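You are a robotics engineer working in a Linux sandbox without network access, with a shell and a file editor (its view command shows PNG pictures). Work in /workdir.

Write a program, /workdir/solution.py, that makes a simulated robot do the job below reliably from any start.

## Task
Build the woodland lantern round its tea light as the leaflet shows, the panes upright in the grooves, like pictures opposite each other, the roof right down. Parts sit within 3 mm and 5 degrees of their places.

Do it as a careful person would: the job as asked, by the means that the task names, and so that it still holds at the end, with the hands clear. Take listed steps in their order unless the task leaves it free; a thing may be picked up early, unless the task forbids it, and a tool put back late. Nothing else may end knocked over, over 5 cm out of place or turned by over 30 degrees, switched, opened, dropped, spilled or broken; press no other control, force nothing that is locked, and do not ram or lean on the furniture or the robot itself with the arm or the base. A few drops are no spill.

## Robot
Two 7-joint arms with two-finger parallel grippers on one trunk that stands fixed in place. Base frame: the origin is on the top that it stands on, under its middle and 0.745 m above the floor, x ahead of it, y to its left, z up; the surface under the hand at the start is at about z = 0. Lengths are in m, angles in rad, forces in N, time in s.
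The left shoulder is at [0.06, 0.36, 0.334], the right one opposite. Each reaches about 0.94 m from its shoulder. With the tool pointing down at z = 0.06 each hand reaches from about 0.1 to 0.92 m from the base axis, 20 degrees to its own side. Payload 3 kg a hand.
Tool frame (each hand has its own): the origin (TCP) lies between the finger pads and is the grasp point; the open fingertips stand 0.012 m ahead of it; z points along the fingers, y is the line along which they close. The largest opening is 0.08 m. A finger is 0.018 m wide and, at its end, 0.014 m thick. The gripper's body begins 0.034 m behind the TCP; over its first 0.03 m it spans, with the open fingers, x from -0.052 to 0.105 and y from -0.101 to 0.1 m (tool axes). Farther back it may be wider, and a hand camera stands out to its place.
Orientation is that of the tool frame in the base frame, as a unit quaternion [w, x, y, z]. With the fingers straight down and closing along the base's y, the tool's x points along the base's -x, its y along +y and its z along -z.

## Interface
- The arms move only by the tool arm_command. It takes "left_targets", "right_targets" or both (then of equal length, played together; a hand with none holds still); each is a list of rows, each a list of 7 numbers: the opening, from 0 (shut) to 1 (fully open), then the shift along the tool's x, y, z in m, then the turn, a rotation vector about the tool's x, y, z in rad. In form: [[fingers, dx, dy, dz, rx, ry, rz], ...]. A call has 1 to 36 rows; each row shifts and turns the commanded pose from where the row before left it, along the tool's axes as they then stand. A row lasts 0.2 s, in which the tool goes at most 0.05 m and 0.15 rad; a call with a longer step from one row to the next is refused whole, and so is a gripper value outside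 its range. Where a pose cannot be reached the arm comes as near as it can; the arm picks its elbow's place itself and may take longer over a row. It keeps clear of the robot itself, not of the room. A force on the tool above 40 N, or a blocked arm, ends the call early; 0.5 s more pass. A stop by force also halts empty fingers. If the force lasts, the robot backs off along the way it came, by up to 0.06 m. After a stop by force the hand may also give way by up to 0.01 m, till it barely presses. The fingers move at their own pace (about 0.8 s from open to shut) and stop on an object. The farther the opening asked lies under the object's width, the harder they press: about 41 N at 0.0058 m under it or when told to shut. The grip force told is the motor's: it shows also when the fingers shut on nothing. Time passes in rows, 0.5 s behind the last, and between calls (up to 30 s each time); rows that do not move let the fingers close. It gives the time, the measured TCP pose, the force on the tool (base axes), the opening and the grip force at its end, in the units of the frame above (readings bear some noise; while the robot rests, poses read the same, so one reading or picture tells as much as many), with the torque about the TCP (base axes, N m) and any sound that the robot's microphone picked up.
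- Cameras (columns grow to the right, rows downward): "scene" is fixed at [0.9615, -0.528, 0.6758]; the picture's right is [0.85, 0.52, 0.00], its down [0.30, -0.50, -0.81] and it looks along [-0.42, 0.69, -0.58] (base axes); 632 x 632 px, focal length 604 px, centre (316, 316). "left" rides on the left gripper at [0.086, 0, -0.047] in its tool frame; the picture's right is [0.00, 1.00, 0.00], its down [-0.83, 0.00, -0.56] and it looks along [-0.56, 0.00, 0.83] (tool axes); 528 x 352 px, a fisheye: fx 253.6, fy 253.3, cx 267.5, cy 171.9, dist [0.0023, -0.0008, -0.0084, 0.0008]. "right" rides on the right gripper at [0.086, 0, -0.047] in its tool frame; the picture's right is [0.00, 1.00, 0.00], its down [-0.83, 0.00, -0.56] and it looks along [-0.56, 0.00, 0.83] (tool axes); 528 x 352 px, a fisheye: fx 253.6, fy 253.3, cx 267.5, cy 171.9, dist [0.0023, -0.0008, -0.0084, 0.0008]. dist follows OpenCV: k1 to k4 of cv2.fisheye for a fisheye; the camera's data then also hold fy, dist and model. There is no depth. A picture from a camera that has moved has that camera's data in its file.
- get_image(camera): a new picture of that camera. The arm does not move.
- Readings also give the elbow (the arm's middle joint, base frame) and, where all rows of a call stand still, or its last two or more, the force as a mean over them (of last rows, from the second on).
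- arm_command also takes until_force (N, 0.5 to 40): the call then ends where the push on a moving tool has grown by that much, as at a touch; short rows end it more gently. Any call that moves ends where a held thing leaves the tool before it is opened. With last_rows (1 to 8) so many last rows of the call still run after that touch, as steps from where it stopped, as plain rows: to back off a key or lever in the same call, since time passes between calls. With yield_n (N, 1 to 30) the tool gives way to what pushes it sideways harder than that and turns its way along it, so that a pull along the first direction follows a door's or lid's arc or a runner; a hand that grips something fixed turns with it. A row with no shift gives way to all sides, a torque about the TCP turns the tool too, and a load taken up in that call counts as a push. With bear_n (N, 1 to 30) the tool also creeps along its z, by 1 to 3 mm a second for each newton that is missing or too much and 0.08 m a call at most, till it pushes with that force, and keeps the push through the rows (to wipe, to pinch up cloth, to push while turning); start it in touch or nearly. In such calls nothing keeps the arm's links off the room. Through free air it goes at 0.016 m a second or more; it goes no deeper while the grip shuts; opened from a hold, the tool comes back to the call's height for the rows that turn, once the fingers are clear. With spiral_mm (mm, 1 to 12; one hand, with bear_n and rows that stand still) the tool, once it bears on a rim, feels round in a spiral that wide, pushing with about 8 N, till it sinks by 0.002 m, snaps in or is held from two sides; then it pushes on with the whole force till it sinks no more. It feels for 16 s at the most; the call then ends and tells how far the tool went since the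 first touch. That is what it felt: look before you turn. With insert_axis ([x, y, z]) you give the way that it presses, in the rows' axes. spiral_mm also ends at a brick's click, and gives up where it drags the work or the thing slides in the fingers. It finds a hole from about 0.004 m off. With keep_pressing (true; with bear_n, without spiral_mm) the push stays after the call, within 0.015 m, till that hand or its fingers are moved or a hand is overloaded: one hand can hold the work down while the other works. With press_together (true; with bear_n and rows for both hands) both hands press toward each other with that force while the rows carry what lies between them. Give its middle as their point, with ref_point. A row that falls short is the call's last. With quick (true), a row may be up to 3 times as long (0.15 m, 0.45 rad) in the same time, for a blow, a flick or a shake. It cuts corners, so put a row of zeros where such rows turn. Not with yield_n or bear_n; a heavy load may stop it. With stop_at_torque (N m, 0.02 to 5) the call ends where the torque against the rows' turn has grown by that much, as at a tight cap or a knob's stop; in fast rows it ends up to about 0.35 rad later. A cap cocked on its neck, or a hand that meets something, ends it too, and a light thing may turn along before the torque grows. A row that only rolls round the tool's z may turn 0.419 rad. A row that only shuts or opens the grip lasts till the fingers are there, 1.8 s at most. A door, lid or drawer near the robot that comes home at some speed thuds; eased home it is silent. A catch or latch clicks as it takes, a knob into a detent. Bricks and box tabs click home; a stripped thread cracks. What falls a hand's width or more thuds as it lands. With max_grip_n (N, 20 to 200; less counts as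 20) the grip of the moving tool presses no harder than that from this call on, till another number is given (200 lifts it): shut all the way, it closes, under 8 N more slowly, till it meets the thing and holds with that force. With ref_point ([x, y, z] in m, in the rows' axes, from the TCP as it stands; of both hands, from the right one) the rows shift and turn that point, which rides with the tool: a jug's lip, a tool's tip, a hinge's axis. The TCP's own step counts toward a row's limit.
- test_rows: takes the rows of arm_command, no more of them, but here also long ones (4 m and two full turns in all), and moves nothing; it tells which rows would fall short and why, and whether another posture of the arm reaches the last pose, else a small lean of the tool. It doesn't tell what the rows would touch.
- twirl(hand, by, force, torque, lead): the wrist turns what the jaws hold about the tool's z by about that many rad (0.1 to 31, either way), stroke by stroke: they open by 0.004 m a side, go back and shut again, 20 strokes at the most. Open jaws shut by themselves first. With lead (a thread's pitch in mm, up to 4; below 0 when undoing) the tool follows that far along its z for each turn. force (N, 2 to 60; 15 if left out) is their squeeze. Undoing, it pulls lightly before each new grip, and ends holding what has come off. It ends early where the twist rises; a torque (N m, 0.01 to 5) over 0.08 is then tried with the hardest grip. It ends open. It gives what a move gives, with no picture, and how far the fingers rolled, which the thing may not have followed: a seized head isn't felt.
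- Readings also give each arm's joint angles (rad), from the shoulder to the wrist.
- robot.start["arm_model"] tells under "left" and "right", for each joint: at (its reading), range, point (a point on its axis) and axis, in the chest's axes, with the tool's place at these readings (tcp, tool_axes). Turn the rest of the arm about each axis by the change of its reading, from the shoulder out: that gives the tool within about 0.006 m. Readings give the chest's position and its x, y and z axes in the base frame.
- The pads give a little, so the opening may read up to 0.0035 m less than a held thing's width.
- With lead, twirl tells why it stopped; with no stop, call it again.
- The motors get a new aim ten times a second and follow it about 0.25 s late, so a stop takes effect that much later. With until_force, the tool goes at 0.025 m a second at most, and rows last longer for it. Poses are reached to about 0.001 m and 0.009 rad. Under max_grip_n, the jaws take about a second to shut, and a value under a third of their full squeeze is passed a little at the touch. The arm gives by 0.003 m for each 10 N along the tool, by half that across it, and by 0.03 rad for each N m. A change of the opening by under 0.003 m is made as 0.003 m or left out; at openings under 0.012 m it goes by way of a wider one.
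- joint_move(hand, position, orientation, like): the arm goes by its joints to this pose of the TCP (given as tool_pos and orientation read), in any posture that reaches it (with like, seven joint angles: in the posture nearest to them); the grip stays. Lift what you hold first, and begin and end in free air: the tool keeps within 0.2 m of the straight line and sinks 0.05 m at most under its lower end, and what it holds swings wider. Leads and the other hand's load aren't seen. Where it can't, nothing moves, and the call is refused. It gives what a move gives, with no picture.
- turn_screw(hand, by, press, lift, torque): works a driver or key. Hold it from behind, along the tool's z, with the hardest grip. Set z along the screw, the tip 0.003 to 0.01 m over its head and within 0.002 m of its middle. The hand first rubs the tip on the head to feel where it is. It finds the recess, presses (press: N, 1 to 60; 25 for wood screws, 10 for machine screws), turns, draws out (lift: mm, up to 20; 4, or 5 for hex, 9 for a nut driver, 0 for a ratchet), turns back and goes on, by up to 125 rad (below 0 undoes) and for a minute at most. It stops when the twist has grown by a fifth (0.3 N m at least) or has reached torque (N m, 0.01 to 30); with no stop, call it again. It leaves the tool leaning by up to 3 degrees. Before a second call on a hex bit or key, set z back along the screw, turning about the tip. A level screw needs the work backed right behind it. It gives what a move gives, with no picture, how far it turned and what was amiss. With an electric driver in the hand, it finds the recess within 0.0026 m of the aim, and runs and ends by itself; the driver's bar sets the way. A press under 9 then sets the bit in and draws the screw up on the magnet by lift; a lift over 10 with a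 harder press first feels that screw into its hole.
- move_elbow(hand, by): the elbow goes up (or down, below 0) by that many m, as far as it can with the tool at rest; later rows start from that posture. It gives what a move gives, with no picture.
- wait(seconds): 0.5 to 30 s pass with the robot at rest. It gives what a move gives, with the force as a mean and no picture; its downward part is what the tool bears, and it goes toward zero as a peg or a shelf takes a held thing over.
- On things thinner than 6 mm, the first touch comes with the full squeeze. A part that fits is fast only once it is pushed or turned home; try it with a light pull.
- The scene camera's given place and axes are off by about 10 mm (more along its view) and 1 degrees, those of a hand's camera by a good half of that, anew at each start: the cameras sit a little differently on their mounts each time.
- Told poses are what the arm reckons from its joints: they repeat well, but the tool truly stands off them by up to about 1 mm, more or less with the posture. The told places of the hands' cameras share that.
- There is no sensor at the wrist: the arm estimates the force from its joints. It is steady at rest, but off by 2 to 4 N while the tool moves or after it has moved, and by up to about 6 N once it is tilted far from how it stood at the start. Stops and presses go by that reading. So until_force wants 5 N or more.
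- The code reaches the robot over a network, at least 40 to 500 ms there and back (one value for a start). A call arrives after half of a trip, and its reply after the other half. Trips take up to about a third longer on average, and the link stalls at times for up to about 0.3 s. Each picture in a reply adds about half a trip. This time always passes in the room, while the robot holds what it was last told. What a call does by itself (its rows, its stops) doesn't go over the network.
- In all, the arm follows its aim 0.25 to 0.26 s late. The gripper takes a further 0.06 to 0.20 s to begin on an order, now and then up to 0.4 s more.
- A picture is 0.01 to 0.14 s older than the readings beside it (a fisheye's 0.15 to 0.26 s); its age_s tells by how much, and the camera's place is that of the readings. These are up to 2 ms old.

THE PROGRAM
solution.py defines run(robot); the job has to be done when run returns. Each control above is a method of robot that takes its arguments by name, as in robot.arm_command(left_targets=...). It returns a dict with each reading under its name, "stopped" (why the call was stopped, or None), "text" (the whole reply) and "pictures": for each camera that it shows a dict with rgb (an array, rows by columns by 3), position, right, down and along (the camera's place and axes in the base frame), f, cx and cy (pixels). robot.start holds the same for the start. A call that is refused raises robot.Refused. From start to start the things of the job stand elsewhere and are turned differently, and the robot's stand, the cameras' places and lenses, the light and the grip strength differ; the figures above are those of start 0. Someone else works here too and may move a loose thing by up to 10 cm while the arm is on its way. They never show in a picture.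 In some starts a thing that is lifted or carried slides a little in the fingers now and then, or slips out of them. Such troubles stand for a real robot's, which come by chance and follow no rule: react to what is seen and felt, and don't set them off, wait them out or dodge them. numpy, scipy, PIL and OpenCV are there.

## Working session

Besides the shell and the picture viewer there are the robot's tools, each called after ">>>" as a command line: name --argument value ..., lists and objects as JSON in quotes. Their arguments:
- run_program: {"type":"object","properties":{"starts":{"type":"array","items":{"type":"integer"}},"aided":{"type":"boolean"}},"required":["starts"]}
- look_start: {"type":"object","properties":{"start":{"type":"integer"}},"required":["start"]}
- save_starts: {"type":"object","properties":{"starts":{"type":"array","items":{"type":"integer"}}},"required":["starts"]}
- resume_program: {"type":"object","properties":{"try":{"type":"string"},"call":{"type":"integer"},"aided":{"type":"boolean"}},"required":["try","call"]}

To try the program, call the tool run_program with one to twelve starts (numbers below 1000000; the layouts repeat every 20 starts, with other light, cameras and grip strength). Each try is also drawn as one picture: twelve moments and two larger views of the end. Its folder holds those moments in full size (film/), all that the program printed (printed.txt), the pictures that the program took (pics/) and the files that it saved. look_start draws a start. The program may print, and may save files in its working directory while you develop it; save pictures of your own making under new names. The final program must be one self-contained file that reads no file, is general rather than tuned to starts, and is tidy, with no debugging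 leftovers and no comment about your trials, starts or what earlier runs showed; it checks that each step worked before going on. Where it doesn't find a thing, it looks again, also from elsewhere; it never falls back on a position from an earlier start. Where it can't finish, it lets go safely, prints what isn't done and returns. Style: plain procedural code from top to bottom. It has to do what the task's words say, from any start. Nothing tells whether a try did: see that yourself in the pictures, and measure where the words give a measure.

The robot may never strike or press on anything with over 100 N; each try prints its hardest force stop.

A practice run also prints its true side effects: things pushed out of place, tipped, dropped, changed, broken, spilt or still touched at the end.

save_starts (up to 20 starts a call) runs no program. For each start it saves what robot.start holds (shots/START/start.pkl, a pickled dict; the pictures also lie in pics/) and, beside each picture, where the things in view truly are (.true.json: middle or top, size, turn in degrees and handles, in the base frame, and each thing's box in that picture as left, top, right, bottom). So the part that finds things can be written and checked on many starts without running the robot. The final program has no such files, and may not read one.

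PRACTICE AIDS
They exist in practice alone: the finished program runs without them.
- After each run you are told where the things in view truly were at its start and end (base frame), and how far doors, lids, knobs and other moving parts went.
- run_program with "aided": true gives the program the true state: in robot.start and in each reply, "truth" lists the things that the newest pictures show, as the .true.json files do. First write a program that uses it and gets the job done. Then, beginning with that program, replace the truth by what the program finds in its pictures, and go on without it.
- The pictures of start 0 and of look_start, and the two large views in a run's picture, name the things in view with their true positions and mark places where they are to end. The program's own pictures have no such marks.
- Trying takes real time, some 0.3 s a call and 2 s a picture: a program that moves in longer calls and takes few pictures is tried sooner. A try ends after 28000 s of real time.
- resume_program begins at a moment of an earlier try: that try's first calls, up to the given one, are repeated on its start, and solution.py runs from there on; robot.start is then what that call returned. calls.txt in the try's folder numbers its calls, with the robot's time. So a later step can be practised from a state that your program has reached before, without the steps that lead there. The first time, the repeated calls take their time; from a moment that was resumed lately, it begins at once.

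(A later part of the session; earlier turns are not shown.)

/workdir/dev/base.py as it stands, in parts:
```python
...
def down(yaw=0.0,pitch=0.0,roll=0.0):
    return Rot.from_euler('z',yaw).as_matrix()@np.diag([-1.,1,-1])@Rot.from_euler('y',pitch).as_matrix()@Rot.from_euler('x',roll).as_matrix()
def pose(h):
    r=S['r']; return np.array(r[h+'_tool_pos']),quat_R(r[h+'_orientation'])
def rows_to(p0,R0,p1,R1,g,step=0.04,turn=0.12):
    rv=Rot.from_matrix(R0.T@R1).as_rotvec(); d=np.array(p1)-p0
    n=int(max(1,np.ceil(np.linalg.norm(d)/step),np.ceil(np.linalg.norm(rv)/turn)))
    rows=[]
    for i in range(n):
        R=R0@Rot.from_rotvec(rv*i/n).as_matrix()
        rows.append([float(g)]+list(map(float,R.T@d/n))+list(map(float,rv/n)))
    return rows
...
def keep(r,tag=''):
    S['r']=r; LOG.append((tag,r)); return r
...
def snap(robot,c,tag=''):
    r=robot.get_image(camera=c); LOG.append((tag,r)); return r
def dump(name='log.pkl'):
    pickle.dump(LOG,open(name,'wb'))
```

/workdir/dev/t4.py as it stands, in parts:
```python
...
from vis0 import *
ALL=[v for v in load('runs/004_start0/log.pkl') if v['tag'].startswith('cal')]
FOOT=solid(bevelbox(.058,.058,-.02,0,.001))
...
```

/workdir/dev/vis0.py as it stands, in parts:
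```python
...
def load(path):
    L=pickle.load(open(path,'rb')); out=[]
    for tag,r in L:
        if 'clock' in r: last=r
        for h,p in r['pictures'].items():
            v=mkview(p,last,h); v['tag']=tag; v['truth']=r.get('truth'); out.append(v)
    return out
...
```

View /workdir/pics/a.png

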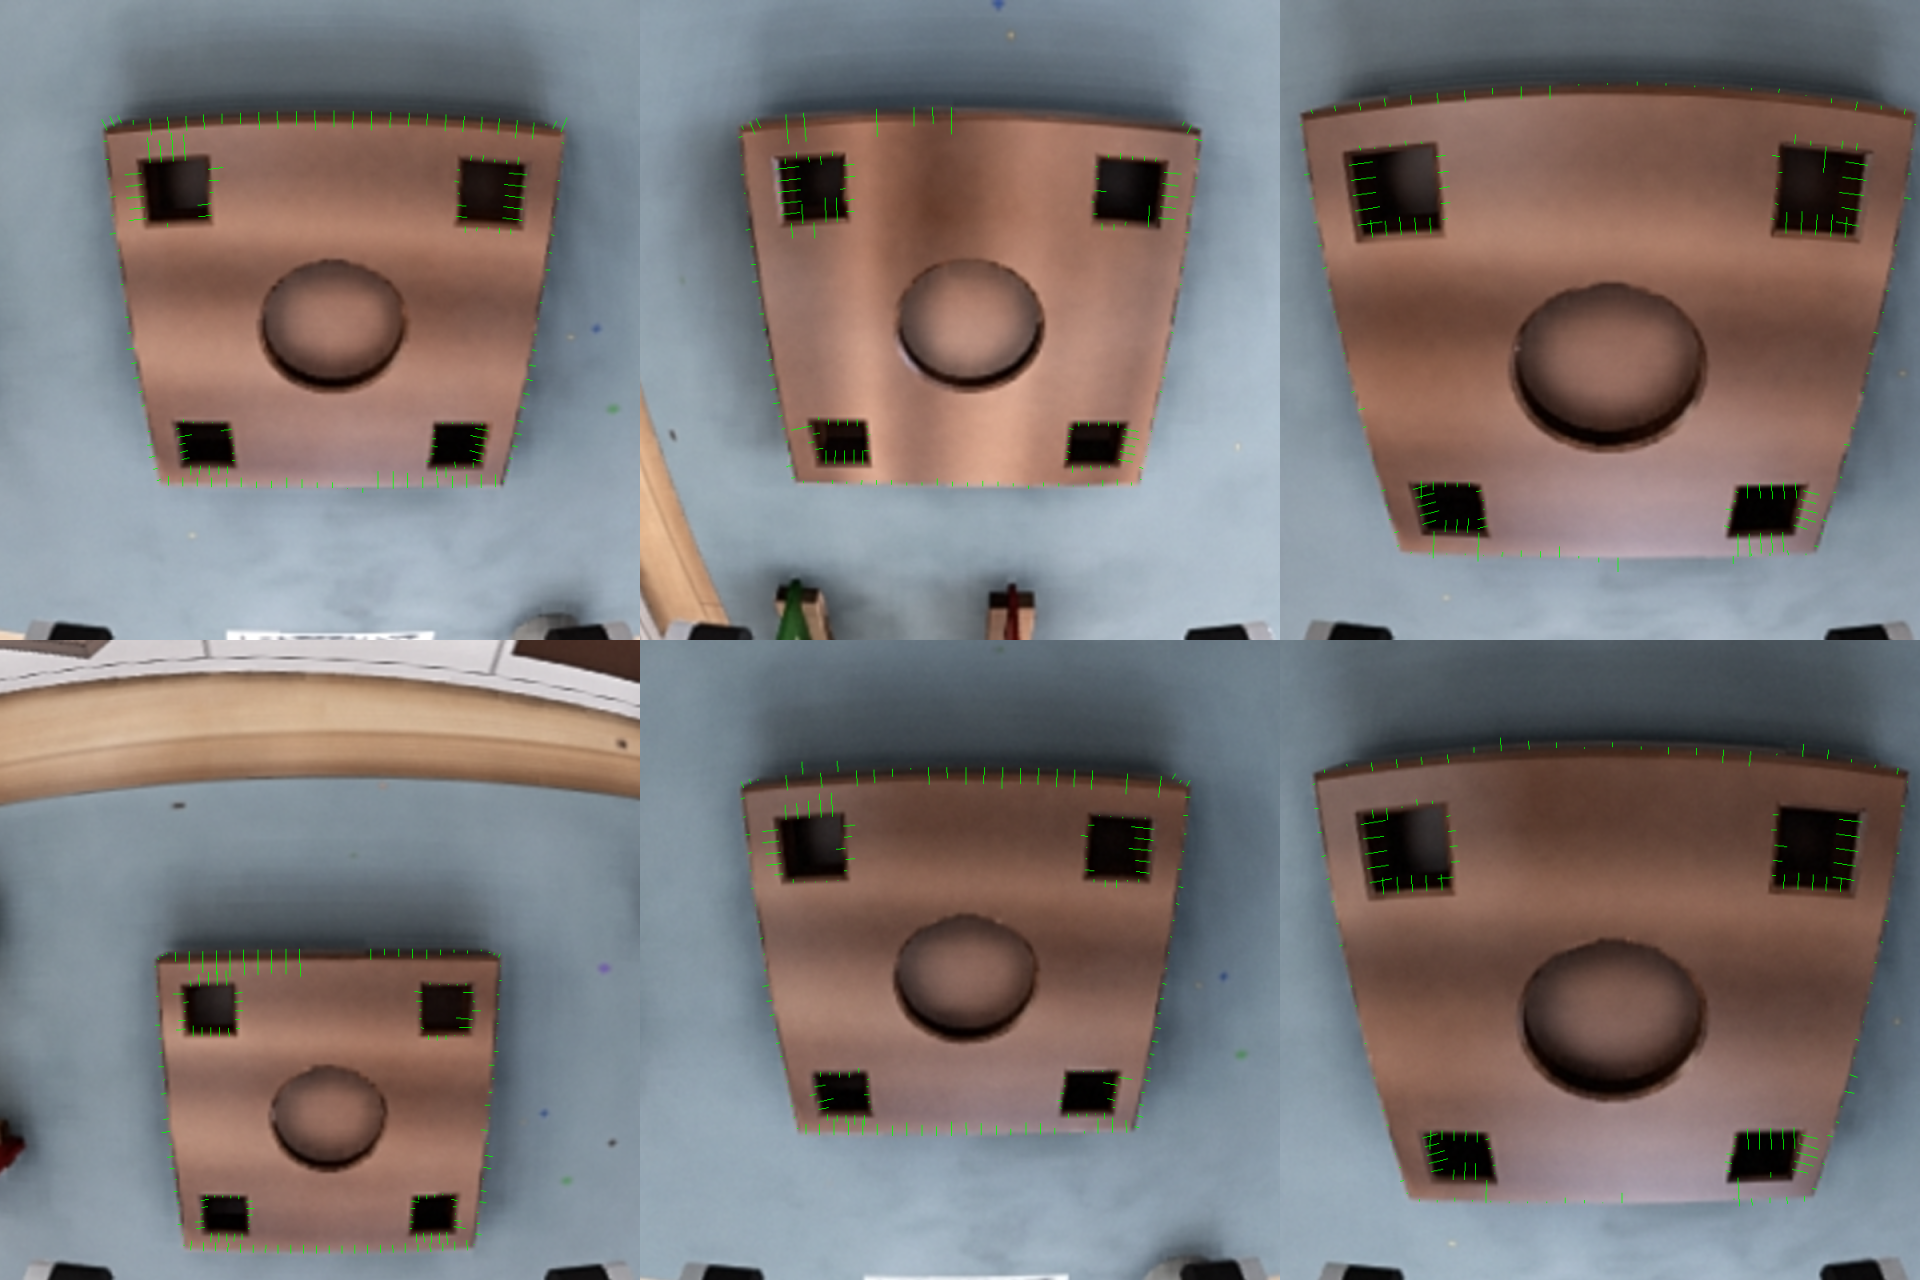

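```bash
cd /workdir; cat >> dev/base.py <<'EOF'
CMD={}
def sync(h): CMD[h]=pose(h)
def go(robot,h,pts,g,step=0.04,tag='',still=0,**kw):
    if h not in CMD: sync(h)
    rows=[]; p0,R0=CMD[h]
    for p,R in pts:
        p=np.array(p,float); rows+=rows_to(p0,R0,p,R,g,step); p0,R0=p,R
    rows+=[[float(g),0,0,0,0,0,0]]*still
    while rows:
        r=keep(robot.arm_command(**{h+'_targets':rows[:36]},**kw),tag); rows=rows[36:]
        if r['stopped']: break
    CMD[h]=(p0,R0); p1,R1=pose(h)
    if r['stopped'] or kw: sync(h)
    extra=[l for l in r['text'].split('\n') if not l.startswith(('left','right','chest','clock'))]
    print(tag,h[0],'at',np.round(p1*1e3,1),'e',np.round((p1-p0)*1e3,1),np.round(Rot.from_matrix(R1@R0.T).as_rotvec()*1e3).astype(int),'F',r[h+'_ft_force'],'op',r[h+'_opening'],r[h+'_grasp_force'],extra if extra else '')
    return r
def grip(robot,h,g,tag='',**kw):
    c=CMD[h]; r=go(robot,h,[CMD[h]],g,tag=tag,**kw); CMD[h]=c; return r
def tell(r,name,near):
    for t in r['truth']:
        if name in t['name'] and np.linalg.norm(np.array(t['centre'])[:2]-near[:2])<0.03: print('   TRUE',t)
EOF
cat dev/base.py > solution.py; cat >> solution.py <<'EOF'
def run(robot):
    keep(robot.start,'start')
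    T=robot.start['truth']
    get=lambda n:[t for t in T if n in t['name']]
    F=np.array(get('foot')[0]['centre']); F[2]=0.029
    V=lambda p,z:np.array([p[0],p[1],z])
    go(robot,'right',[([0.5,F[1]-0.35,0.3],down())],1,tag='park')
    h='left'; D=down()
    L=get('tea')[0]['centre']
    go(robot,h,[(V(L,.1),D)],.75,tag='tea_over'); snap(robot,h,'tea_over')
    go(robot,h,[(V(L,.030),D)],.75,step=.02,tag='tea_at'); snap(robot,h,'tea_at')
    grip(robot,h,0,tag='tea_grip'); snap(robot,h,'tea_grip')
    go(robot,h,[(V(L,.07),D),(V(F,.07),D),(V(F,.056),D)],0,tag='tea_pre'); snap(robot,h,'tea_pre')
    go(robot,h,[(V(F,.035),D)],0,step=.002,tag='tea_in',until_force=6); snap(robot,h,'tea_in')
    grip(robot,h,.65,tag='tea_open')
    go(robot,h,[(V(F,.14),D)],.65,tag='tea_up'); tell(snap(robot,h,'tea_up'),'tea',F)
    for P,s,off in zip(get('post'),[(1,-1),(-1,-1),(1,1),(-1,1)],[(0,0),(.001,0),(0,.0015),(0,0)]):
        P=P['centre']; Q=F+[s[0]*.04+off[0],s[1]*.04+off[1],0]
        go(robot,h,[(V(CMD[h][0],.14),D),(V(P,.14),D)],.4,tag='post_over'); snap(robot,h,'post_over')
        go(robot,h,[(V(P,.096),D)],.4,step=.02,tag='post_at')
        grip(robot,h,0,tag='post_grip'); snap(robot,h,'post_grip')
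        go(robot,h,[(V(P,.125),D)],0,step=.01,tag='post_lift'); snap(robot,h,'post_lift')
        go(robot,h,[(V(P,.215),D),(V(Q,.215),D)],0,tag='post_high');snap(robot,h,'post_high')
        go(robot,h,[(V(Q,.121),D)],0,tag='post_pre'); tell(snap(robot,h,'post_pre'),'post',Q)
        go(robot,h,[(V(Q,.09),D)],0,step=.002,tag='post_in',until_force=8); tell(snap(robot,h,'post_in'),'post',Q)
        go(robot,h,[(V(Q,.09),D)],0,step=.002,tag='post_push',until_force=15); tell(snap(robot,h,'post_push'),'post',Q)
        grip(robot,h,.4,tag='post_open')
        go(robot,h,[(V(Q,.15),D)],.4,step=.02,tag='post_up'); tell(snap(robot,h,'post_up'),'post',Q)
    go(robot,h,[([0.5,F[1]+0.3,0.25],down())],1,tag='park')
    h='right'; G=down(np.pi/2)
    for P,s,off in zip(get('fir')+get('toad'),[(1,0),(-1,0),(0,1),(0,-1)],[(0,0),(.001,0),(0,0),(.0015,0)]):
        P=P['centre']; Q=F+[s[0]*.04+off[0],s[1]*.04+off[1],0]; D=G if s[0] else down()
        go(robot,h,[(V(P,.14),G)],.3,tag='pane_over'); snap(robot,h,'pane_over')
        go(robot,h,[(V(P,.079),G)],.3,step=.02,tag='pane_at')
        grip(robot,h,0,tag='pane_grip'); snap(robot,h,'pane_grip')
        go(robot,h,[(V(P,.105),G)],0,step=.01,tag='pane_lift'); snap(robot,h,'pane_lift')
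        go(robot,h,[(V(P,.205),G),(V(Q,.205),D)],0,tag='pane_high');snap(robot,h,'pane_high')
        go(robot,h,[(V(Q,.19),D)],0,tag='pane_pre'); tell(snap(robot,h,'pane_pre'),'pane',Q)
        go(robot,h,[(V(Q,.17),D)],0,step=.002,tag='pane_in',until_force=8); tell(snap(robot,h,'pane_in'),'pane',Q)
        go(robot,h,[(V(Q,.09),D)],0,step=.005,tag='pane_push',until_force=8); tell(snap(robot,h,'pane_push'),'pane',Q)
        grip(robot,h,.25,tag='pane_open')
        go(robot,h,[(V(Q,.16),D)],.25,step=.02,tag='pane_up'); tell(snap(robot,h,'pane_up'),'pane',Q)
    go(robot,h,[([0.5,F[1]-0.3,0.25],down())],1,tag='park')
    h='left'; t=get('roof')[0]; P=t['centre']; y=(np.radians(t['yaw'])+np.pi/4)%(np.pi/2)-np.pi/4; G=down(y); D=down()
    go(robot,h,[(V(P,.12),G)],.6,tag='roof_over'); snap(robot,h,'roof_over')
    go(robot,h,[(V(P,.056),G)],.6,step=.02,tag='roof_at'); snap(robot,h,'roof_at')
    grip(robot,h,0,tag='roof_grip'); snap(robot,h,'roof_grip')
    go(robot,h,[(V(P,.2),G),(np.array([.55,F[1]+.1,.36]),D)],0,tag='roof_show'); snap(robot,h,'roof_show')
    go(robot,h,[(np.array([.55,F[1]+.1,.36]),down(0,0,0.9))],0,tag='roof_show'); snap(robot,'scene','roof_show'); snap(robot,'right','roof_show')
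    go(robot,'right',[([.55,F[1]-.10,.24],down(np.pi/2,-0.9))],1,tag='under'); snap(robot,'right','under')
    go(robot,'right',[([.5,F[1]-.3,.25],down(np.pi/2,-0.5))],1,tag='under2'); snap(robot,'right','under2')
    go(robot,h,[(np.array([.55,F[1]+.1,.3]),D),(V(F,.2),D),(V(F,.168),D)],0,tag='roof_pre'); snap(robot,h,'roof_pre');snap(robot,'right','roof_pre')
    go(robot,h,[(V(F,.13),D)],0,step=.002,tag='roof_in',until_force=8); tell(snap(robot,h,'roof_in'),'roof',F)
    go(robot,h,[(V(F,.13),D)],0,step=.002,tag='roof_push',until_force=15); tell(snap(robot,h,'roof_push'),'roof',F)
    grip(robot,h,.6,tag='roof_open')
    go(robot,h,[(V(F,.24),D)],.6,tag='roof_up'); tell(snap(robot,h,'roof_up'),'roof',F);snap(robot,'right','roof_up')
    dump()
EOF
```

```text
(no output)
```

>>> run_program --starts '[0]' --aided true

```text
start 0: the program ran to its end; ended at 190 s after 186 calls; force stops 0; side effects: none; picture: runs/005_start0/film.png
truly, at the start (base frame, m): electric tea light middle [0.667, 0.159, 0.028], turned 166.0 degrees; grooved post middle [0.41, 0.196, 0.059], turned 90.0 degrees; grooved post middle [0.41, 0.242, 0.059], turned 90.0 degrees; grooved post middle [0.41, 0.288, 0.059], turned 90.0 degrees; grooved post middle [0.41, 0.334, 0.059], turned 90.0 degrees; fir pane middle [0.415, -0.115, 0.05], turned 90.0 degrees; toadstool pane middle [0.415, -0.22, 0.05], turned 90.0 degrees; toadstool pane middle [0.51, -0.115, 0.05], turned 90.0 degrees; fir pane middle [0.51, -0.22, 0.05], turned 90.0 degrees; lantern roof middle [0.555, 0.374, 0.036], turned 161.0 degrees; lantern foot middle [0.49, 0.05, 0.019], turned 90.0 degrees; lantern kit board middle [0.525, 0.05, 0.012], turned 90.0 degrees; lantern leaflet middle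 [0.231, 0.014, 0.133], turned 87.0 degrees
truly, at the end (base frame, m): electric tea light middle [0.491, 0.048, 0.04], turned 165.0 degrees; grooved post middle [0.531, 0.006, 0.065], turned 90.0 degrees; grooved post middle [0.449, 0.006, 0.065], turned 90.0 degrees; grooved post middle [0.531, 0.091, 0.066], turned 90.0 degrees; grooved post middle [0.45, 0.092, 0.065], turned 90.0 degrees; fir pane middle [0.532, 0.049, 0.079], turned 92.0 degrees; toadstool pane middle [0.479, 0.05, 0.054], turned -26.0 degrees; toadstool pane middle [0.507, -0.124, 0.021], turned -11.0 degrees; fir pane middle [0.449, 0.051, 0.081], turned 88.0 degrees; lantern roof middle [0.491, 0.05, 0.142], turned 180.0 degrees; lantern foot middle [0.49, 0.049, 0.019], turned 90.0 degrees; lantern kit board middle [0.525, 0.05, 0.012], turned 90.0 degrees; lantern leaflet middle [0.231, 0.014, 0.133], turned 87.0 degrees
: [0.493, 0.01, 0.157], 'size': [0.072, 0.003, 0.082], 'yaw': 0.0, 'tilt': 0, 'foot_top_z': [0.116, 0.198]}
pane_open r at [492.   10.1 184.8] e [-0.1  0.1 -0.3] [-6  8 -2] F [-0.8, 0.7, 0.1] op 0.0198 0.0 
pane_up r at [490.4  10.3 160.3] e [-1.1  0.3  0.3] [-2 12  4] F [-0.9, 0.6, 1.8] op 0.0198 0.1 
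   TRUE {'name': 'toadstool pane', 'centre': [0.485, 0.007, 0.137], 'size': [0.072, 0.003, 0.082], 'yaw': -6.0, 'tilt': 36, 'foot_top_z': [0.083, 0.191]}
park r at [ 500.4 -249.2  250.7] e [0.4 0.8 0.7] [-2  8 -4] F [0.1, 0.7, 0.7] op 0.0797 0.0 
roof_over l at [553.  374.5 120.3] e [-2.   0.5  0.3] [-1  6  4] F [1.3, 0.6, 1.0] op 0.0474 0.1 
roof_at l at [552.9 374.3  56.5] e [-2.1  0.3  0.5] [-1  4  6] F [2.2, 0.3, 0.7] op 0.0474 0.1 
roof_grip l at [552.6 374.3  56.5] e [-2.4  0.3  0.5] [-4  3  6] F [2.3, 0.3, 0.5] op 0.0208 41.0 
roof_show l at [548.3 149.7 360.3] e [-1.7 -0.3  0.3] [2 6 2] F [1.7, 0.2, -0.2] op 0.0208 40.8 
roof_show l at [548.9 150.7 360.6] e [-1.1  0.7  0.6] [0 1 2] F [-0.4, -1.0, -2.3] op 0.0208 40.5 
under r at [549.7 -50.5 239. ] e [-0.3 -0.5 -1. ] [ 3 11  0] F [-1.1, -0.4, -1.0] op 0.0797 0.0 
under2 r at [ 499.8 -250.8  250.6] e [-0.2 -0.8  0.6] [ 3 10 -3] F [-0.3, 2.5, 0.5] op 0.0797 0.1 
roof_pre l at [488.1  49.9 168. ] e [-1.9 -0.1  0. ] [0 0 2] F [3.2, 0.4, 0.0] op 0.0208 41.0 
roof_in l at [488.8  50.  162.6] e [-1.2  0.  32.6] [-2  2  4] F [1.1, 0.0, 2.6] op 0.0208 40.7 ["stopped in row 5 (left hand): the force on the tool changed by as much as was asked; the commanded pose now lies on the row's line, as far along as the tool got"]
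   TRUE {'name': 'lantern roof', 'centre': [0.491, 0.05, 0.142], 'size': [0.116, 0.116, 0.054], 'yaw': 180.0, 'tilt': 0, 'foot_top_z': [0.115, 0.17]}
roof_push l at [489.3  49.9 162.4] e [-0.7 -0.1 32.4] [-4 -4  2] F [2.4, -0.3, 1.7] op 0.0208 41.0 ["stopped in row 6 (left hand): the force on the tool changed by as much as was asked; the commanded pose now lies on the row's line, as far along as the tool got"]
   TRUE {'name': 'lantern roof', 'centre': [0.491, 0.05, 0.142], 'size': [0.116, 0.116, 0.054], 'yaw': 180.0, 'tilt': 0, 'foot_top_z': [0.115, 0.169]}
roof_open l at [488.5  50.3 162. ] e [-0.8  0.4 -0.4] [10  4  0] F [3.1, -0.5, -0.1] op 0.048 0.1 
roof_up l at [489.7  50.  239.9] e [-0.3  0.  -0.1] [6 6 0] F [3.5, -1.4, 0.9] op 0.048 0.1 
   TRUE {'name': 'lantern roof', 'centre': [0.491, 0.05, 0.142], 'size': [0.116, 0.116, 0.054], 'yaw': 180.0, 'tilt': 0, 'foot_top_z': [0.115, 0.169]}
```

```bash
cd /workdir; grep -v "_over\|_at \|_high" runs/005_start0/printed.txt | sed "s/'size': \[[^]]*\], //; s/'name': //" | cut -c1-230
```

```text
park r at [ 500.1 -299.6  299.8] e [ 0.1  0.4 -0.2] [ 2 -2  0] F [-1.2, 2.0, 1.5] op 0.08 0.0 
tea_grip l at [667.  159.3  30.4] e [0.  0.3 0.4] [ 0  0 -2] F [1.7, -1.9, 0.8] op 0.0362 41.4 
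tea_pre l at [489.9  50.3  56.1] e [-0.1  0.3  0.1] [ 0  0 -2] F [3.3, 1.0, 1.6] op 0.0362 41.2 
tea_in l at [490.4  49.4  43.6] e [ 0.4 -0.6  8.6] [ 0  0 -2] F [1.7, -0.1, 0.7] op 0.0362 41.1 ["stopped in row 10 (left hand): the force on the tool changed by as much as was asked; the commanded pose now lies on the row's line,
tea_open l at [490.4  49.4  43.6] e [0. 0. 0.] [0 0 0] F [1.8, -0.1, 0.2] op 0.0522 0.0 
tea_up l at [489.8  50.6 140.3] e [-0.2  0.6  0.3] [ 0 -2 -2] F [2.2, -1.1, 0.1] op 0.0522 0.1 
   TRUE {'electric tea light', 'centre': [0.49, 0.049, 0.041], 'yaw': 166.0, 'tilt': 0, 'foot_top_z': [0.022, 0.059]}
post_grip l at [409.3 195.6  95.8] e [-0.7 -0.4 -0.2] [0 0 6] F [3.6, -0.8, -0.3] op 0.016 40.6 
post_lift l at [409.3 196.2 124.5] e [-0.7  0.2 -0.5] [0 0 6] F [1.8, -0.9, -2.0] op 0.016 41.2 
post_pre l at [530.1  10.4 120.5] e [ 0.1  0.4 -0.5] [ 0 -2  4] F [2.2, 0.4, 2.2] op 0.016 41.8 
   TRUE {'grooved post', 'centre': [0.53, 0.01, 0.084], 'yaw': 90.0, 'tilt': 0, 'foot_top_z': [0.034, 0.134]}
post_in l at [530.4  10.6 101.7] e [ 0.4  0.6 11.7] [0 0 6] F [1.2, 0.2, 1.5] op 0.016 41.1 ["stopped in row 14 (left hand): the force on the tool changed by as much as was asked; the commanded pose now lies on the row's line, as 
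   TRUE {'grooved post', 'centre': [0.531, 0.011, 0.065], 'yaw': 90.0, 'tilt': 0, 'foot_top_z': [0.015, 0.115]}
post_push l at [530.4  10.1 101.7] e [ 0.4  0.1 11.7] [6 0 6] F [1.0, -1.1, 0.7] op 0.016 40.9 ["stopped in row 5 (left hand): the force on the tool changed by as much as was asked; the commanded pose now lies on the row's line, a
   TRUE {'grooved post', 'centre': [0.531, 0.01, 0.065], 'yaw': 90.0, 'tilt': 0, 'foot_top_z': [0.015, 0.115]}
post_open l at [530.4  10.1 101.6] e [ 0.   0.  -0.1] [ -2   0 -10] F [0.5, -1.0, 0.0] op 0.032 0.1 
post_up l at [529.4  11.1 149.4] e [-0.6  1.1 -0.6] [-4 -6 -4] F [4.4, -0.4, -0.4] op 0.032 0.2 
   TRUE {'grooved post', 'centre': [0.531, 0.01, 0.065], 'yaw': 90.0, 'tilt': 0, 'foot_top_z': [0.015, 0.115]}
post_grip l at [411.3 242.6  94.2] e [ 1.3  0.6 -1.8] [-8  0 -6] F [2.3, -0.8, 1.1] op 0.016 41.0 
post_lift l at [411.  243.  123.5] e [ 1.   1.  -1.5] [-6  2 -6] F [0.1, -1.0, -0.7] op 0.016 41.0 
post_pre l at [451.   10.9 120.4] e [ 0.   0.9 -0.6] [-8  0 -6] F [-0.9, 1.7, -1.1] op 0.016 41.1 
   TRUE {'grooved post', 'centre': [0.45, 0.011, 0.085], 'yaw': 90.0, 'tilt': 0, 'foot_top_z': [0.035, 0.135]}
post_in l at [451.2  10.2 100.3] e [ 0.2  0.2 10.3] [-8  0 -6] F [2.8, -0.7, 1.9] op 0.016 41.0 ["stopped in row 14 (left hand): the force on the tool changed by as much as was asked; the commanded pose now lies on the row's line,
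   TRUE {'grooved post', 'centre': [0.45, 0.01, 0.065], 'yaw': 90.0, 'tilt': 0, 'foot_top_z': [0.015, 0.115]}
post_push l at [451.3   9.7 100.2] e [ 0.3 -0.3 10.2] [-2  2 -6] F [2.5, -0.6, 0.8] op 0.016 40.9 ["stopped in row 6 (left hand): the force on the tool changed by as much as was asked; the commanded pose now lies on the row's line
   TRUE {'grooved post', 'centre': [0.45, 0.009, 0.065], 'yaw': 90.0, 'tilt': 0, 'foot_top_z': [0.015, 0.115]}
post_open l at [450.8  10.6 100.1] e [-0.5  0.9 -0.1] [0 0 0] F [3.3, -1.1, -0.6] op 0.032 0.1 
post_up l at [450.   10.7 150. ] e [-1.   0.7  0. ] [ 4 -6  6] F [3.0, -0.9, 1.5] op 0.032 0.2 
   TRUE {'grooved post', 'centre': [0.449, 0.01, 0.065], 'yaw': 90.0, 'tilt': 0, 'foot_top_z': [0.015, 0.115]}
post_grip l at [408.5 288.   96.7] e [-1.5  0.   0.7] [ 4 -6  4] F [3.4, -0.1, 0.0] op 0.016 40.9 
post_lift l at [407.9 287.7 125.6] e [-2.1 -0.3  0.6] [ 4 -6  4] F [2.2, -1.7, 0.4] op 0.016 40.8 
post_pre l at [529.3  92.3 121.4] e [-0.7  0.8  0.4] [ 4 -6  4] F [1.4, -2.0, 0.7] op 0.016 40.1 
   TRUE {'grooved post', 'centre': [0.531, 0.092, 0.084], 'yaw': 90.0, 'tilt': 0, 'foot_top_z': [0.034, 0.134]}
post_in l at [529.6  92.2 116.5] e [-0.4  0.7 26.5] [ 4 -6  4] F [1.1, -1.7, 1.2] op 0.016 41.7 ["stopped in row 6 (left hand): the force on the tool changed by as much as was asked; the commanded pose now lies on the row's line, 
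   TRUE {'grooved post', 'centre': [0.531, 0.092, 0.079], 'yaw': 90.0, 'tilt': 0, 'foot_top_z': [0.029, 0.129]}
post_push l at [529.6  92.5 116.5] e [-0.4  1.  26.5] [ 4 -4  4] F [1.2, -2.8, 1.8] op 0.016 41.3 ["stopped in row 5 (left hand): the force on the tool changed by as much as was asked; the commanded pose now lies on the row's line
   TRUE {'grooved post', 'centre': [0.531, 0.093, 0.079], 'yaw': 90.0, 'tilt': 0, 'foot_top_z': [0.029, 0.129]}
post_open l at [529.5  92.5 116.4] e [-0.1  0.  -0.1] [0 0 0] F [1.6, -2.8, 0.4] op 0.032 0.1 
post_up l at [529.6  91.8 150.1] e [-0.4  0.3  0.1] [-2  4  6] F [2.0, -1.1, -1.6] op 0.032 0.0 
   TRUE {'grooved post', 'centre': [0.53, 0.09, 0.065], 'yaw': 90.0, 'tilt': 0, 'foot_top_z': [0.015, 0.115]}
post_grip l at [410.4 334.   96.1] e [0.4 0.  0.1] [ 0  4 -6] F [2.7, -1.4, 0.8] op 0.016 41.3 
post_lift l at [409.7 334.2 124.3] e [-0.3  0.2 -0.7] [ 0  4 -4] F [2.5, 0.4, -0.4] op 0.016 41.4 
post_pre l at [450.   89.7 120.8] e [ 0.  -0.3 -0.2] [-4  2 -2] F [2.1, 0.0, 0.5] op 0.016 41.0 
   TRUE {'grooved post', 'centre': [0.449, 0.089, 0.084], 'yaw': 90.0, 'tilt': 0, 'foot_top_z': [0.034, 0.134]}
post_in l at [450.1  89.5 101.8] e [ 0.1 -0.5 11.8] [-4  2 -2] F [1.8, -0.9, 0.9] op 0.016 41.2 ["stopped in row 13 (left hand): the force on the tool changed by as much as was asked; the commanded pose now lies on the row's line,
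   TRUE {'grooved post', 'centre': [0.45, 0.089, 0.065], 'yaw': 90.0, 'tilt': 0, 'foot_top_z': [0.015, 0.115]}
post_push l at [450.4  89.4 101.8] e [ 0.4 -0.6 11.8] [-2  2 -2] F [1.7, -0.8, 0.9] op 0.016 41.7 ["stopped in row 4 (left hand): the force on the tool changed by as much as was asked; the commanded pose now lies on the row's line
   TRUE {'grooved post', 'centre': [0.45, 0.089, 0.065], 'yaw': 90.0, 'tilt': 0, 'foot_top_z': [0.015, 0.115]}
post_open l at [450.3  89.4 101.7] e [-0.1  0.  -0.1] [0 0 0] F [1.8, -0.9, 0.1] op 0.032 0.1 
post_up l at [449.9  90.6 150.3] e [-0.1  0.6  0.3] [-4  2 -2] F [2.7, 0.5, 0.6] op 0.032 0.0 
   TRUE {'grooved post', 'centre': [0.45, 0.089, 0.065], 'yaw': 90.0, 'tilt': 0, 'foot_top_z': [0.015, 0.115]}
park l at [498.  350.1 250.4] e [-2.   0.1  0.4] [0 4 4] F [0.5, -2.0, 0.1] op 0.0794 0.2 
pane_grip r at [ 415.1 -115.2   79. ] e [ 0.1 -0.2  0. ] [-3  3  1] F [0.2, 1.1, 2.1] op 0.0029 41.7 
pane_lift r at [ 414.5 -114.7  105. ] e [-0.5  0.3  0. ] [-3  3  1] F [-0.7, 0.2, 0.3] op 0.0029 40.3 
pane_pre r at [530.   50.5 190.2] e [0.  0.5 0.2] [ 0 -3  3] F [-0.3, 0.4, 1.5] op 0.0029 41.0 
   TRUE {'fir pane', 'centre': [0.53, 0.051, 0.161], 'yaw': 90.0, 'tilt': 0, 'foot_top_z': [0.12, 0.202]}
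pane_in r at [530.   50.6 169.7] e [ 0.   0.6 -0.3] [0 0 3] F [-0.1, 1.0, 1.9] op 0.0029 41.5 
   TRUE {'fir pane', 'centre': [0.53, 0.051, 0.141], 'yaw': 90.0, 'tilt': 0, 'foot_top_z': [0.1, 0.182]}
pane_push r at [530.4  50.3 108.5] e [ 0.4  0.3 18.5] [0 0 3] F [-0.8, 0.4, 0.1] op 0.0029 41.4 ["stopped in row 14 (right hand): the force on the tool changed by as much as was asked; the commanded pose now lies on the row's line
   TRUE {'fir pane', 'centre': [0.53, 0.05, 0.079], 'yaw': 90.0, 'tilt': 0, 'foot_top_z': [0.038, 0.121]}
pane_open r at [530.6  50.4 109.8] e [0.2 0.1 1.3] [0 0 0] F [-0.9, 0.5, 1.1] op 0.0198 0.1 
pane_up r at [529.6  49.4 160.9] e [-0.4 -0.6  0.9] [ 0 -3 -6] F [-1.1, 0.5, 0.4] op 0.0198 0.1 
   TRUE {'fir pane', 'centre': [0.531, 0.05, 0.079], 'yaw': 90.0, 'tilt': 1, 'foot_top_z': [0.038, 0.12]}
pane_grip r at [ 508.9 -220.2   79.8] e [-1.1 -0.2  0.8] [ 0 -3 -6] F [0.5, 0.2, 2.1] op 0.0029 41.0 
pane_lift r at [ 508.1 -220.5  105.9] e [-1.9 -0.5  0.9] [ 0 -3 -7] F [-1.3, 1.1, -0.6] op 0.0029 41.3 
pane_pre r at [450.9  50.7 190.8] e [-0.1  0.7  0.8] [ 0 -3 -6] F [-1.2, -0.6, 0.7] op 0.0029 40.7 
   TRUE {'fir pane', 'centre': [0.451, 0.051, 0.161], 'yaw': 90.0, 'tilt': 0, 'foot_top_z': [0.12, 0.202]}
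pane_in r at [451.5  50.5 185.3] e [ 0.5  0.5 15.3] [ 7 -4 -6] F [-0.7, 0.0, 0.7] op 0.0029 40.8 ["stopped in row 6 (right hand): the force on the tool changed by as much as was asked; the commanded pose now lies on the row's line
   TRUE {'fir pane', 'centre': [0.452, 0.051, 0.156], 'yaw': 90.0, 'tilt': 1, 'foot_top_z': [0.114, 0.197]}
pane_push r at [450.7  50.8 184.6] e [-0.3  0.8 94.6] [ 4  1 -7] F [-1.0, -0.5, 0.7] op 0.0029 41.2 ["stopped in row 3 (right hand): the force on the tool changed by as much as was asked; the commanded pose now lies on the row's l
   TRUE {'fir pane', 'centre': [0.451, 0.051, 0.155], 'yaw': 90.0, 'tilt': 0, 'foot_top_z': [0.114, 0.196]}
pane_open r at [450.7  50.9 184.9] e [0.  0.1 0.3] [0 0 0] F [-1.0, -0.5, 0.8] op 0.0198 0.1 
pane_up r at [450.9  49.6 160.2] e [-0.1 -0.4  0.2] [-4 -1  3] F [-0.7, 0.4, 1.2] op 0.0198 0.1 
   TRUE {'fir pane', 'centre': [0.449, 0.053, 0.091], 'yaw': 88.0, 'tilt': 3, 'foot_top_z': [0.048, 0.133]}
pane_grip r at [ 416.5 -220.9   80.1] e [ 1.5 -0.9  1.1] [-4  1  3] F [-2.8, 0.2, 2.7] op 0.0029 40.8 
pane_lift r at [ 416.3 -221.2  106.9] e [ 1.3 -1.2  1.9] [-4 -1  3] F [0.8, 1.5, -1.1] op 0.0029 40.8 
pane_pre r at [490.5  89.6 189.8] e [ 0.5 -0.4 -0.2] [-6 -4  6] F [-1.4, 0.0, 1.2] op 0.0029 40.8 
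   TRUE {'toadstool pane', 'centre': [0.492, 0.09, 0.16], 'yaw': 0.0, 'tilt': 0, 'foot_top_z': [0.119, 0.201]}
pane_in r at [490.9  90.  186.3] e [ 0.9  0.  16.3] [-6 -4  6] F [-1.2, -0.2, 2.1] op 0.0029 40.7 ["stopped in row 6 (right hand): the force on the tool changed by as much as was asked; the commanded pose now lies on the row's lin
   TRUE {'toadstool pane', 'centre': [0.492, 0.09, 0.156], 'yaw': 0.0, 'tilt': 1, 'foot_top_z': [0.115, 0.198]}
pane_push r at [490.1  90.  186.4] e [ 0.1  0.  96.4] [-6 -4  6] F [-1.2, 0.0, 2.7] op 0.0029 41.1 ["stopped in row 3 (right hand): the force on the tool changed by as much as was asked; the commanded pose now lies on the row's li
   TRUE {'toadstool pane', 'centre': [0.492, 0.09, 0.156], 'yaw': 0.0, 'tilt': 1, 'foot_top_z': [0.115, 0.198]}
pane_open r at [490.8  89.3 186.3] e [ 0.7 -0.7 -0.1] [0 0 0] F [-1.2, 0.5, 0.7] op 0.0198 0.1 
pane_up r at [489.9  89.8 159.7] e [-0.1 -0.2 -0.3] [ 0  8 -4] F [-0.8, 0.4, 1.9] op 0.0198 0.0 
   TRUE {'toadstool pane', 'centre': [0.485, 0.093, 0.141], 'yaw': 4.0, 'tilt': 28, 'foot_top_z': [0.088, 0.194]}
pane_grip r at [ 509.1 -115.8   78.4] e [-0.9 -0.8 -0.6] [ 6  0 -3] F [-0.1, 1.2, 2.1] op 0.0029 41.1 
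pane_lift r at [ 509.  -115.3  104.9] e [-1.  -0.3 -0.1] [ 6  3 -6] F [-0.5, 1.7, -0.7] op 0.0029 41.3 
pane_pre r at [492.2   9.2 189.3] e [ 0.7 -0.8 -0.7] [ 2  6 -8] F [-0.4, 0.7, 1.2] op 0.0029 41.2 
   TRUE {'toadstool pane', 'centre': [0.492, 0.009, 0.161], 'yaw': 0.0, 'tilt': 1, 'foot_top_z': [0.12, 0.202]}
pane_in r at [492.1  10.3 185.3] e [ 0.6  0.3 15.3] [ 4 -4 -4] F [-0.4, 0.4, 1.8] op 0.0029 41.2 ["stopped in row 6 (right hand): the force on the tool changed by as much as was asked; the commanded pose now lies on the row's line
   TRUE {'toadstool pane', 'centre': [0.493, 0.01, 0.157], 'yaw': 0.0, 'tilt': 0, 'foot_top_z': [0.116, 0.198]}
pane_push r at [492.1  10.  185.1] e [ 0.6 -0.  95.1] [ 2 -6 -4] F [-0.9, 0.3, 1.0] op 0.0029 40.8 ["stopped in row 3 (right hand): the force on the tool changed by as much as was asked; the commanded pose now lies on the row's li
   TRUE {'toadstool pane', 'centre': [0.493, 0.01, 0.157], 'yaw': 0.0, 'tilt': 0, 'foot_top_z': [0.116, 0.198]}
pane_open r at [492.   10.1 184.8] e [-0.1  0.1 -0.3] [-6  8 -2] F [-0.8, 0.7, 0.1] op 0.0198 0.0 
pane_up r at [490.4  10.3 160.3] e [-1.1  0.3  0.3] [-2 12  4] F [-0.9, 0.6, 1.8] op 0.0198 0.1 
   TRUE {'toadstool pane', 'centre': [0.485, 0.007, 0.137], 'yaw': -6.0, 'tilt': 36, 'foot_top_z': [0.083, 0.191]}
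park r at [ 500.4 -249.2  250.7] e [0.4 0.8 0.7] [-2  8 -4] F [0.1, 0.7, 0.7] op 0.0797 0.0 
roof_grip l at [552.6 374.3  56.5] e [-2.4  0.3  0.5] [-4  3  6] F [2.3, 0.3, 0.5] op 0.0208 41.0 
roof_show l at [548.3 149.7 360.3] e [-1.7 -0.3  0.3] [2 6 2] F [1.7, 0.2, -0.2] op 0.0208 40.8 
roof_show l at [548.9 150.7 360.6] e [-1.1  0.7  0.6] [0 1 2] F [-0.4, -1.0, -2.3] op 0.0208 40.5 
under r at [549.7 -50.5 239. ] e [-0.3 -0.5 -1. ] [ 3 11  0] F [-1.1, -0.4, -1.0] op 0.0797 0.0 
under2 r at [ 499.8 -250.8  250.6] e [-0.2 -0.8  0.6] [ 3 10 -3] F [-0.3, 2.5, 0.5] op 0.0797 0.1 
roof_pre l at [488.1  49.9 168. ] e [-1.9 -0.1  0. ] [0 0 2] F [3.2, 0.4, 0.0] op 0.0208 41.0 
roof_in l at [488.8  50.  162.6] e [-1.2  0.  32.6] [-2  2  4] F [1.1, 0.0, 2.6] op 0.0208 40.7 ["stopped in row 5 (left hand): the force on the tool changed by as much as was asked; the commanded pose now lies on the row's line, 
   TRUE {'lantern roof', 'centre': [0.491, 0.05, 0.142], 'yaw': 180.0, 'tilt': 0, 'foot_top_z': [0.115, 0.17]}
roof_push l at [489.3  49.9 162.4] e [-0.7 -0.1 32.4] [-4 -4  2] F [2.4, -0.3, 1.7] op 0.0208 41.0 ["stopped in row 6 (left hand): the force on the tool changed by as much as was asked; the commanded pose now lies on the row's lin
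   TRUE {'lantern roof', 'centre': [0.491, 0.05, 0.142], 'yaw': 180.0, 'tilt': 0, 'foot_top_z': [0.115, 0.169]}
roof_open l at [488.5  50.3 162. ] e [-0.8  0.4 -0.4] [10  4  0] F [3.1, -0.5, -0.1] op 0.048 0.1 
roof_up l at [489.7  50.  239.9] e [-0.3  0.  -0.1] [6 6 0] F [3.5, -1.4, 0.9] op 0.048 0.1 
   TRUE {'lantern roof', 'centre': [0.491, 0.05, 0.142], 'yaw': 180.0, 'tilt': 0, 'foot_top_z': [0.115, 0.169]}
```

```bash
cd /workdir; cat > dev/show.py <<'EOF'
import sys,pickle,cv2,numpy as np
L=pickle.load(open(sys.argv[1]+'/log.pkl','rb')); cols=int(sys.argv[2]); sc=float(sys.argv[3]); ims=[]
allp=[(t,c,p) for t,r in L for c,p in r['pictures'].items()]
for a in sys.argv[4:]:
    tag,_,k=a.partition(':'); m=[x for x in allp if x[0]==tag]
    for j in ([int(z) for z in k.split(',')] if k else range(len(m))):
        im=m[j][2]['rgb']; im=cv2.resize(im,(int(528*sc),int(352*sc)),interpolation=cv2.INTER_CUBIC) if im.shape[0]==352 else cv2.copyMakeBorder(cv2.resize(im,(int(352*sc),int(352*sc)),interpolation=cv2.INTER_AREA),0,0,0,int(528*sc)-int(352*sc),0)
        cv2.putText(im,f'{tag}:{j}',(3,14),0,.5,(255,255,0)); ims.append(im)
while len(ims)%cols: ims.append(ims[0]*0)
cv2.imwrite('/workdir/pics/a.png',np.vstack([np.hstack(ims[k:k+cols]) for k in range(0,len(ims),cols)])[...,::-1])
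EOF
python3 dev/show.py runs/005_start0 3 1.2 tea_pre post_lift:0 post_pre:0,3 pane_lift:0 pane_pre:0,3 pane_push:0 roof_grip under under2 roof_pre
```

```text
(no output)
```

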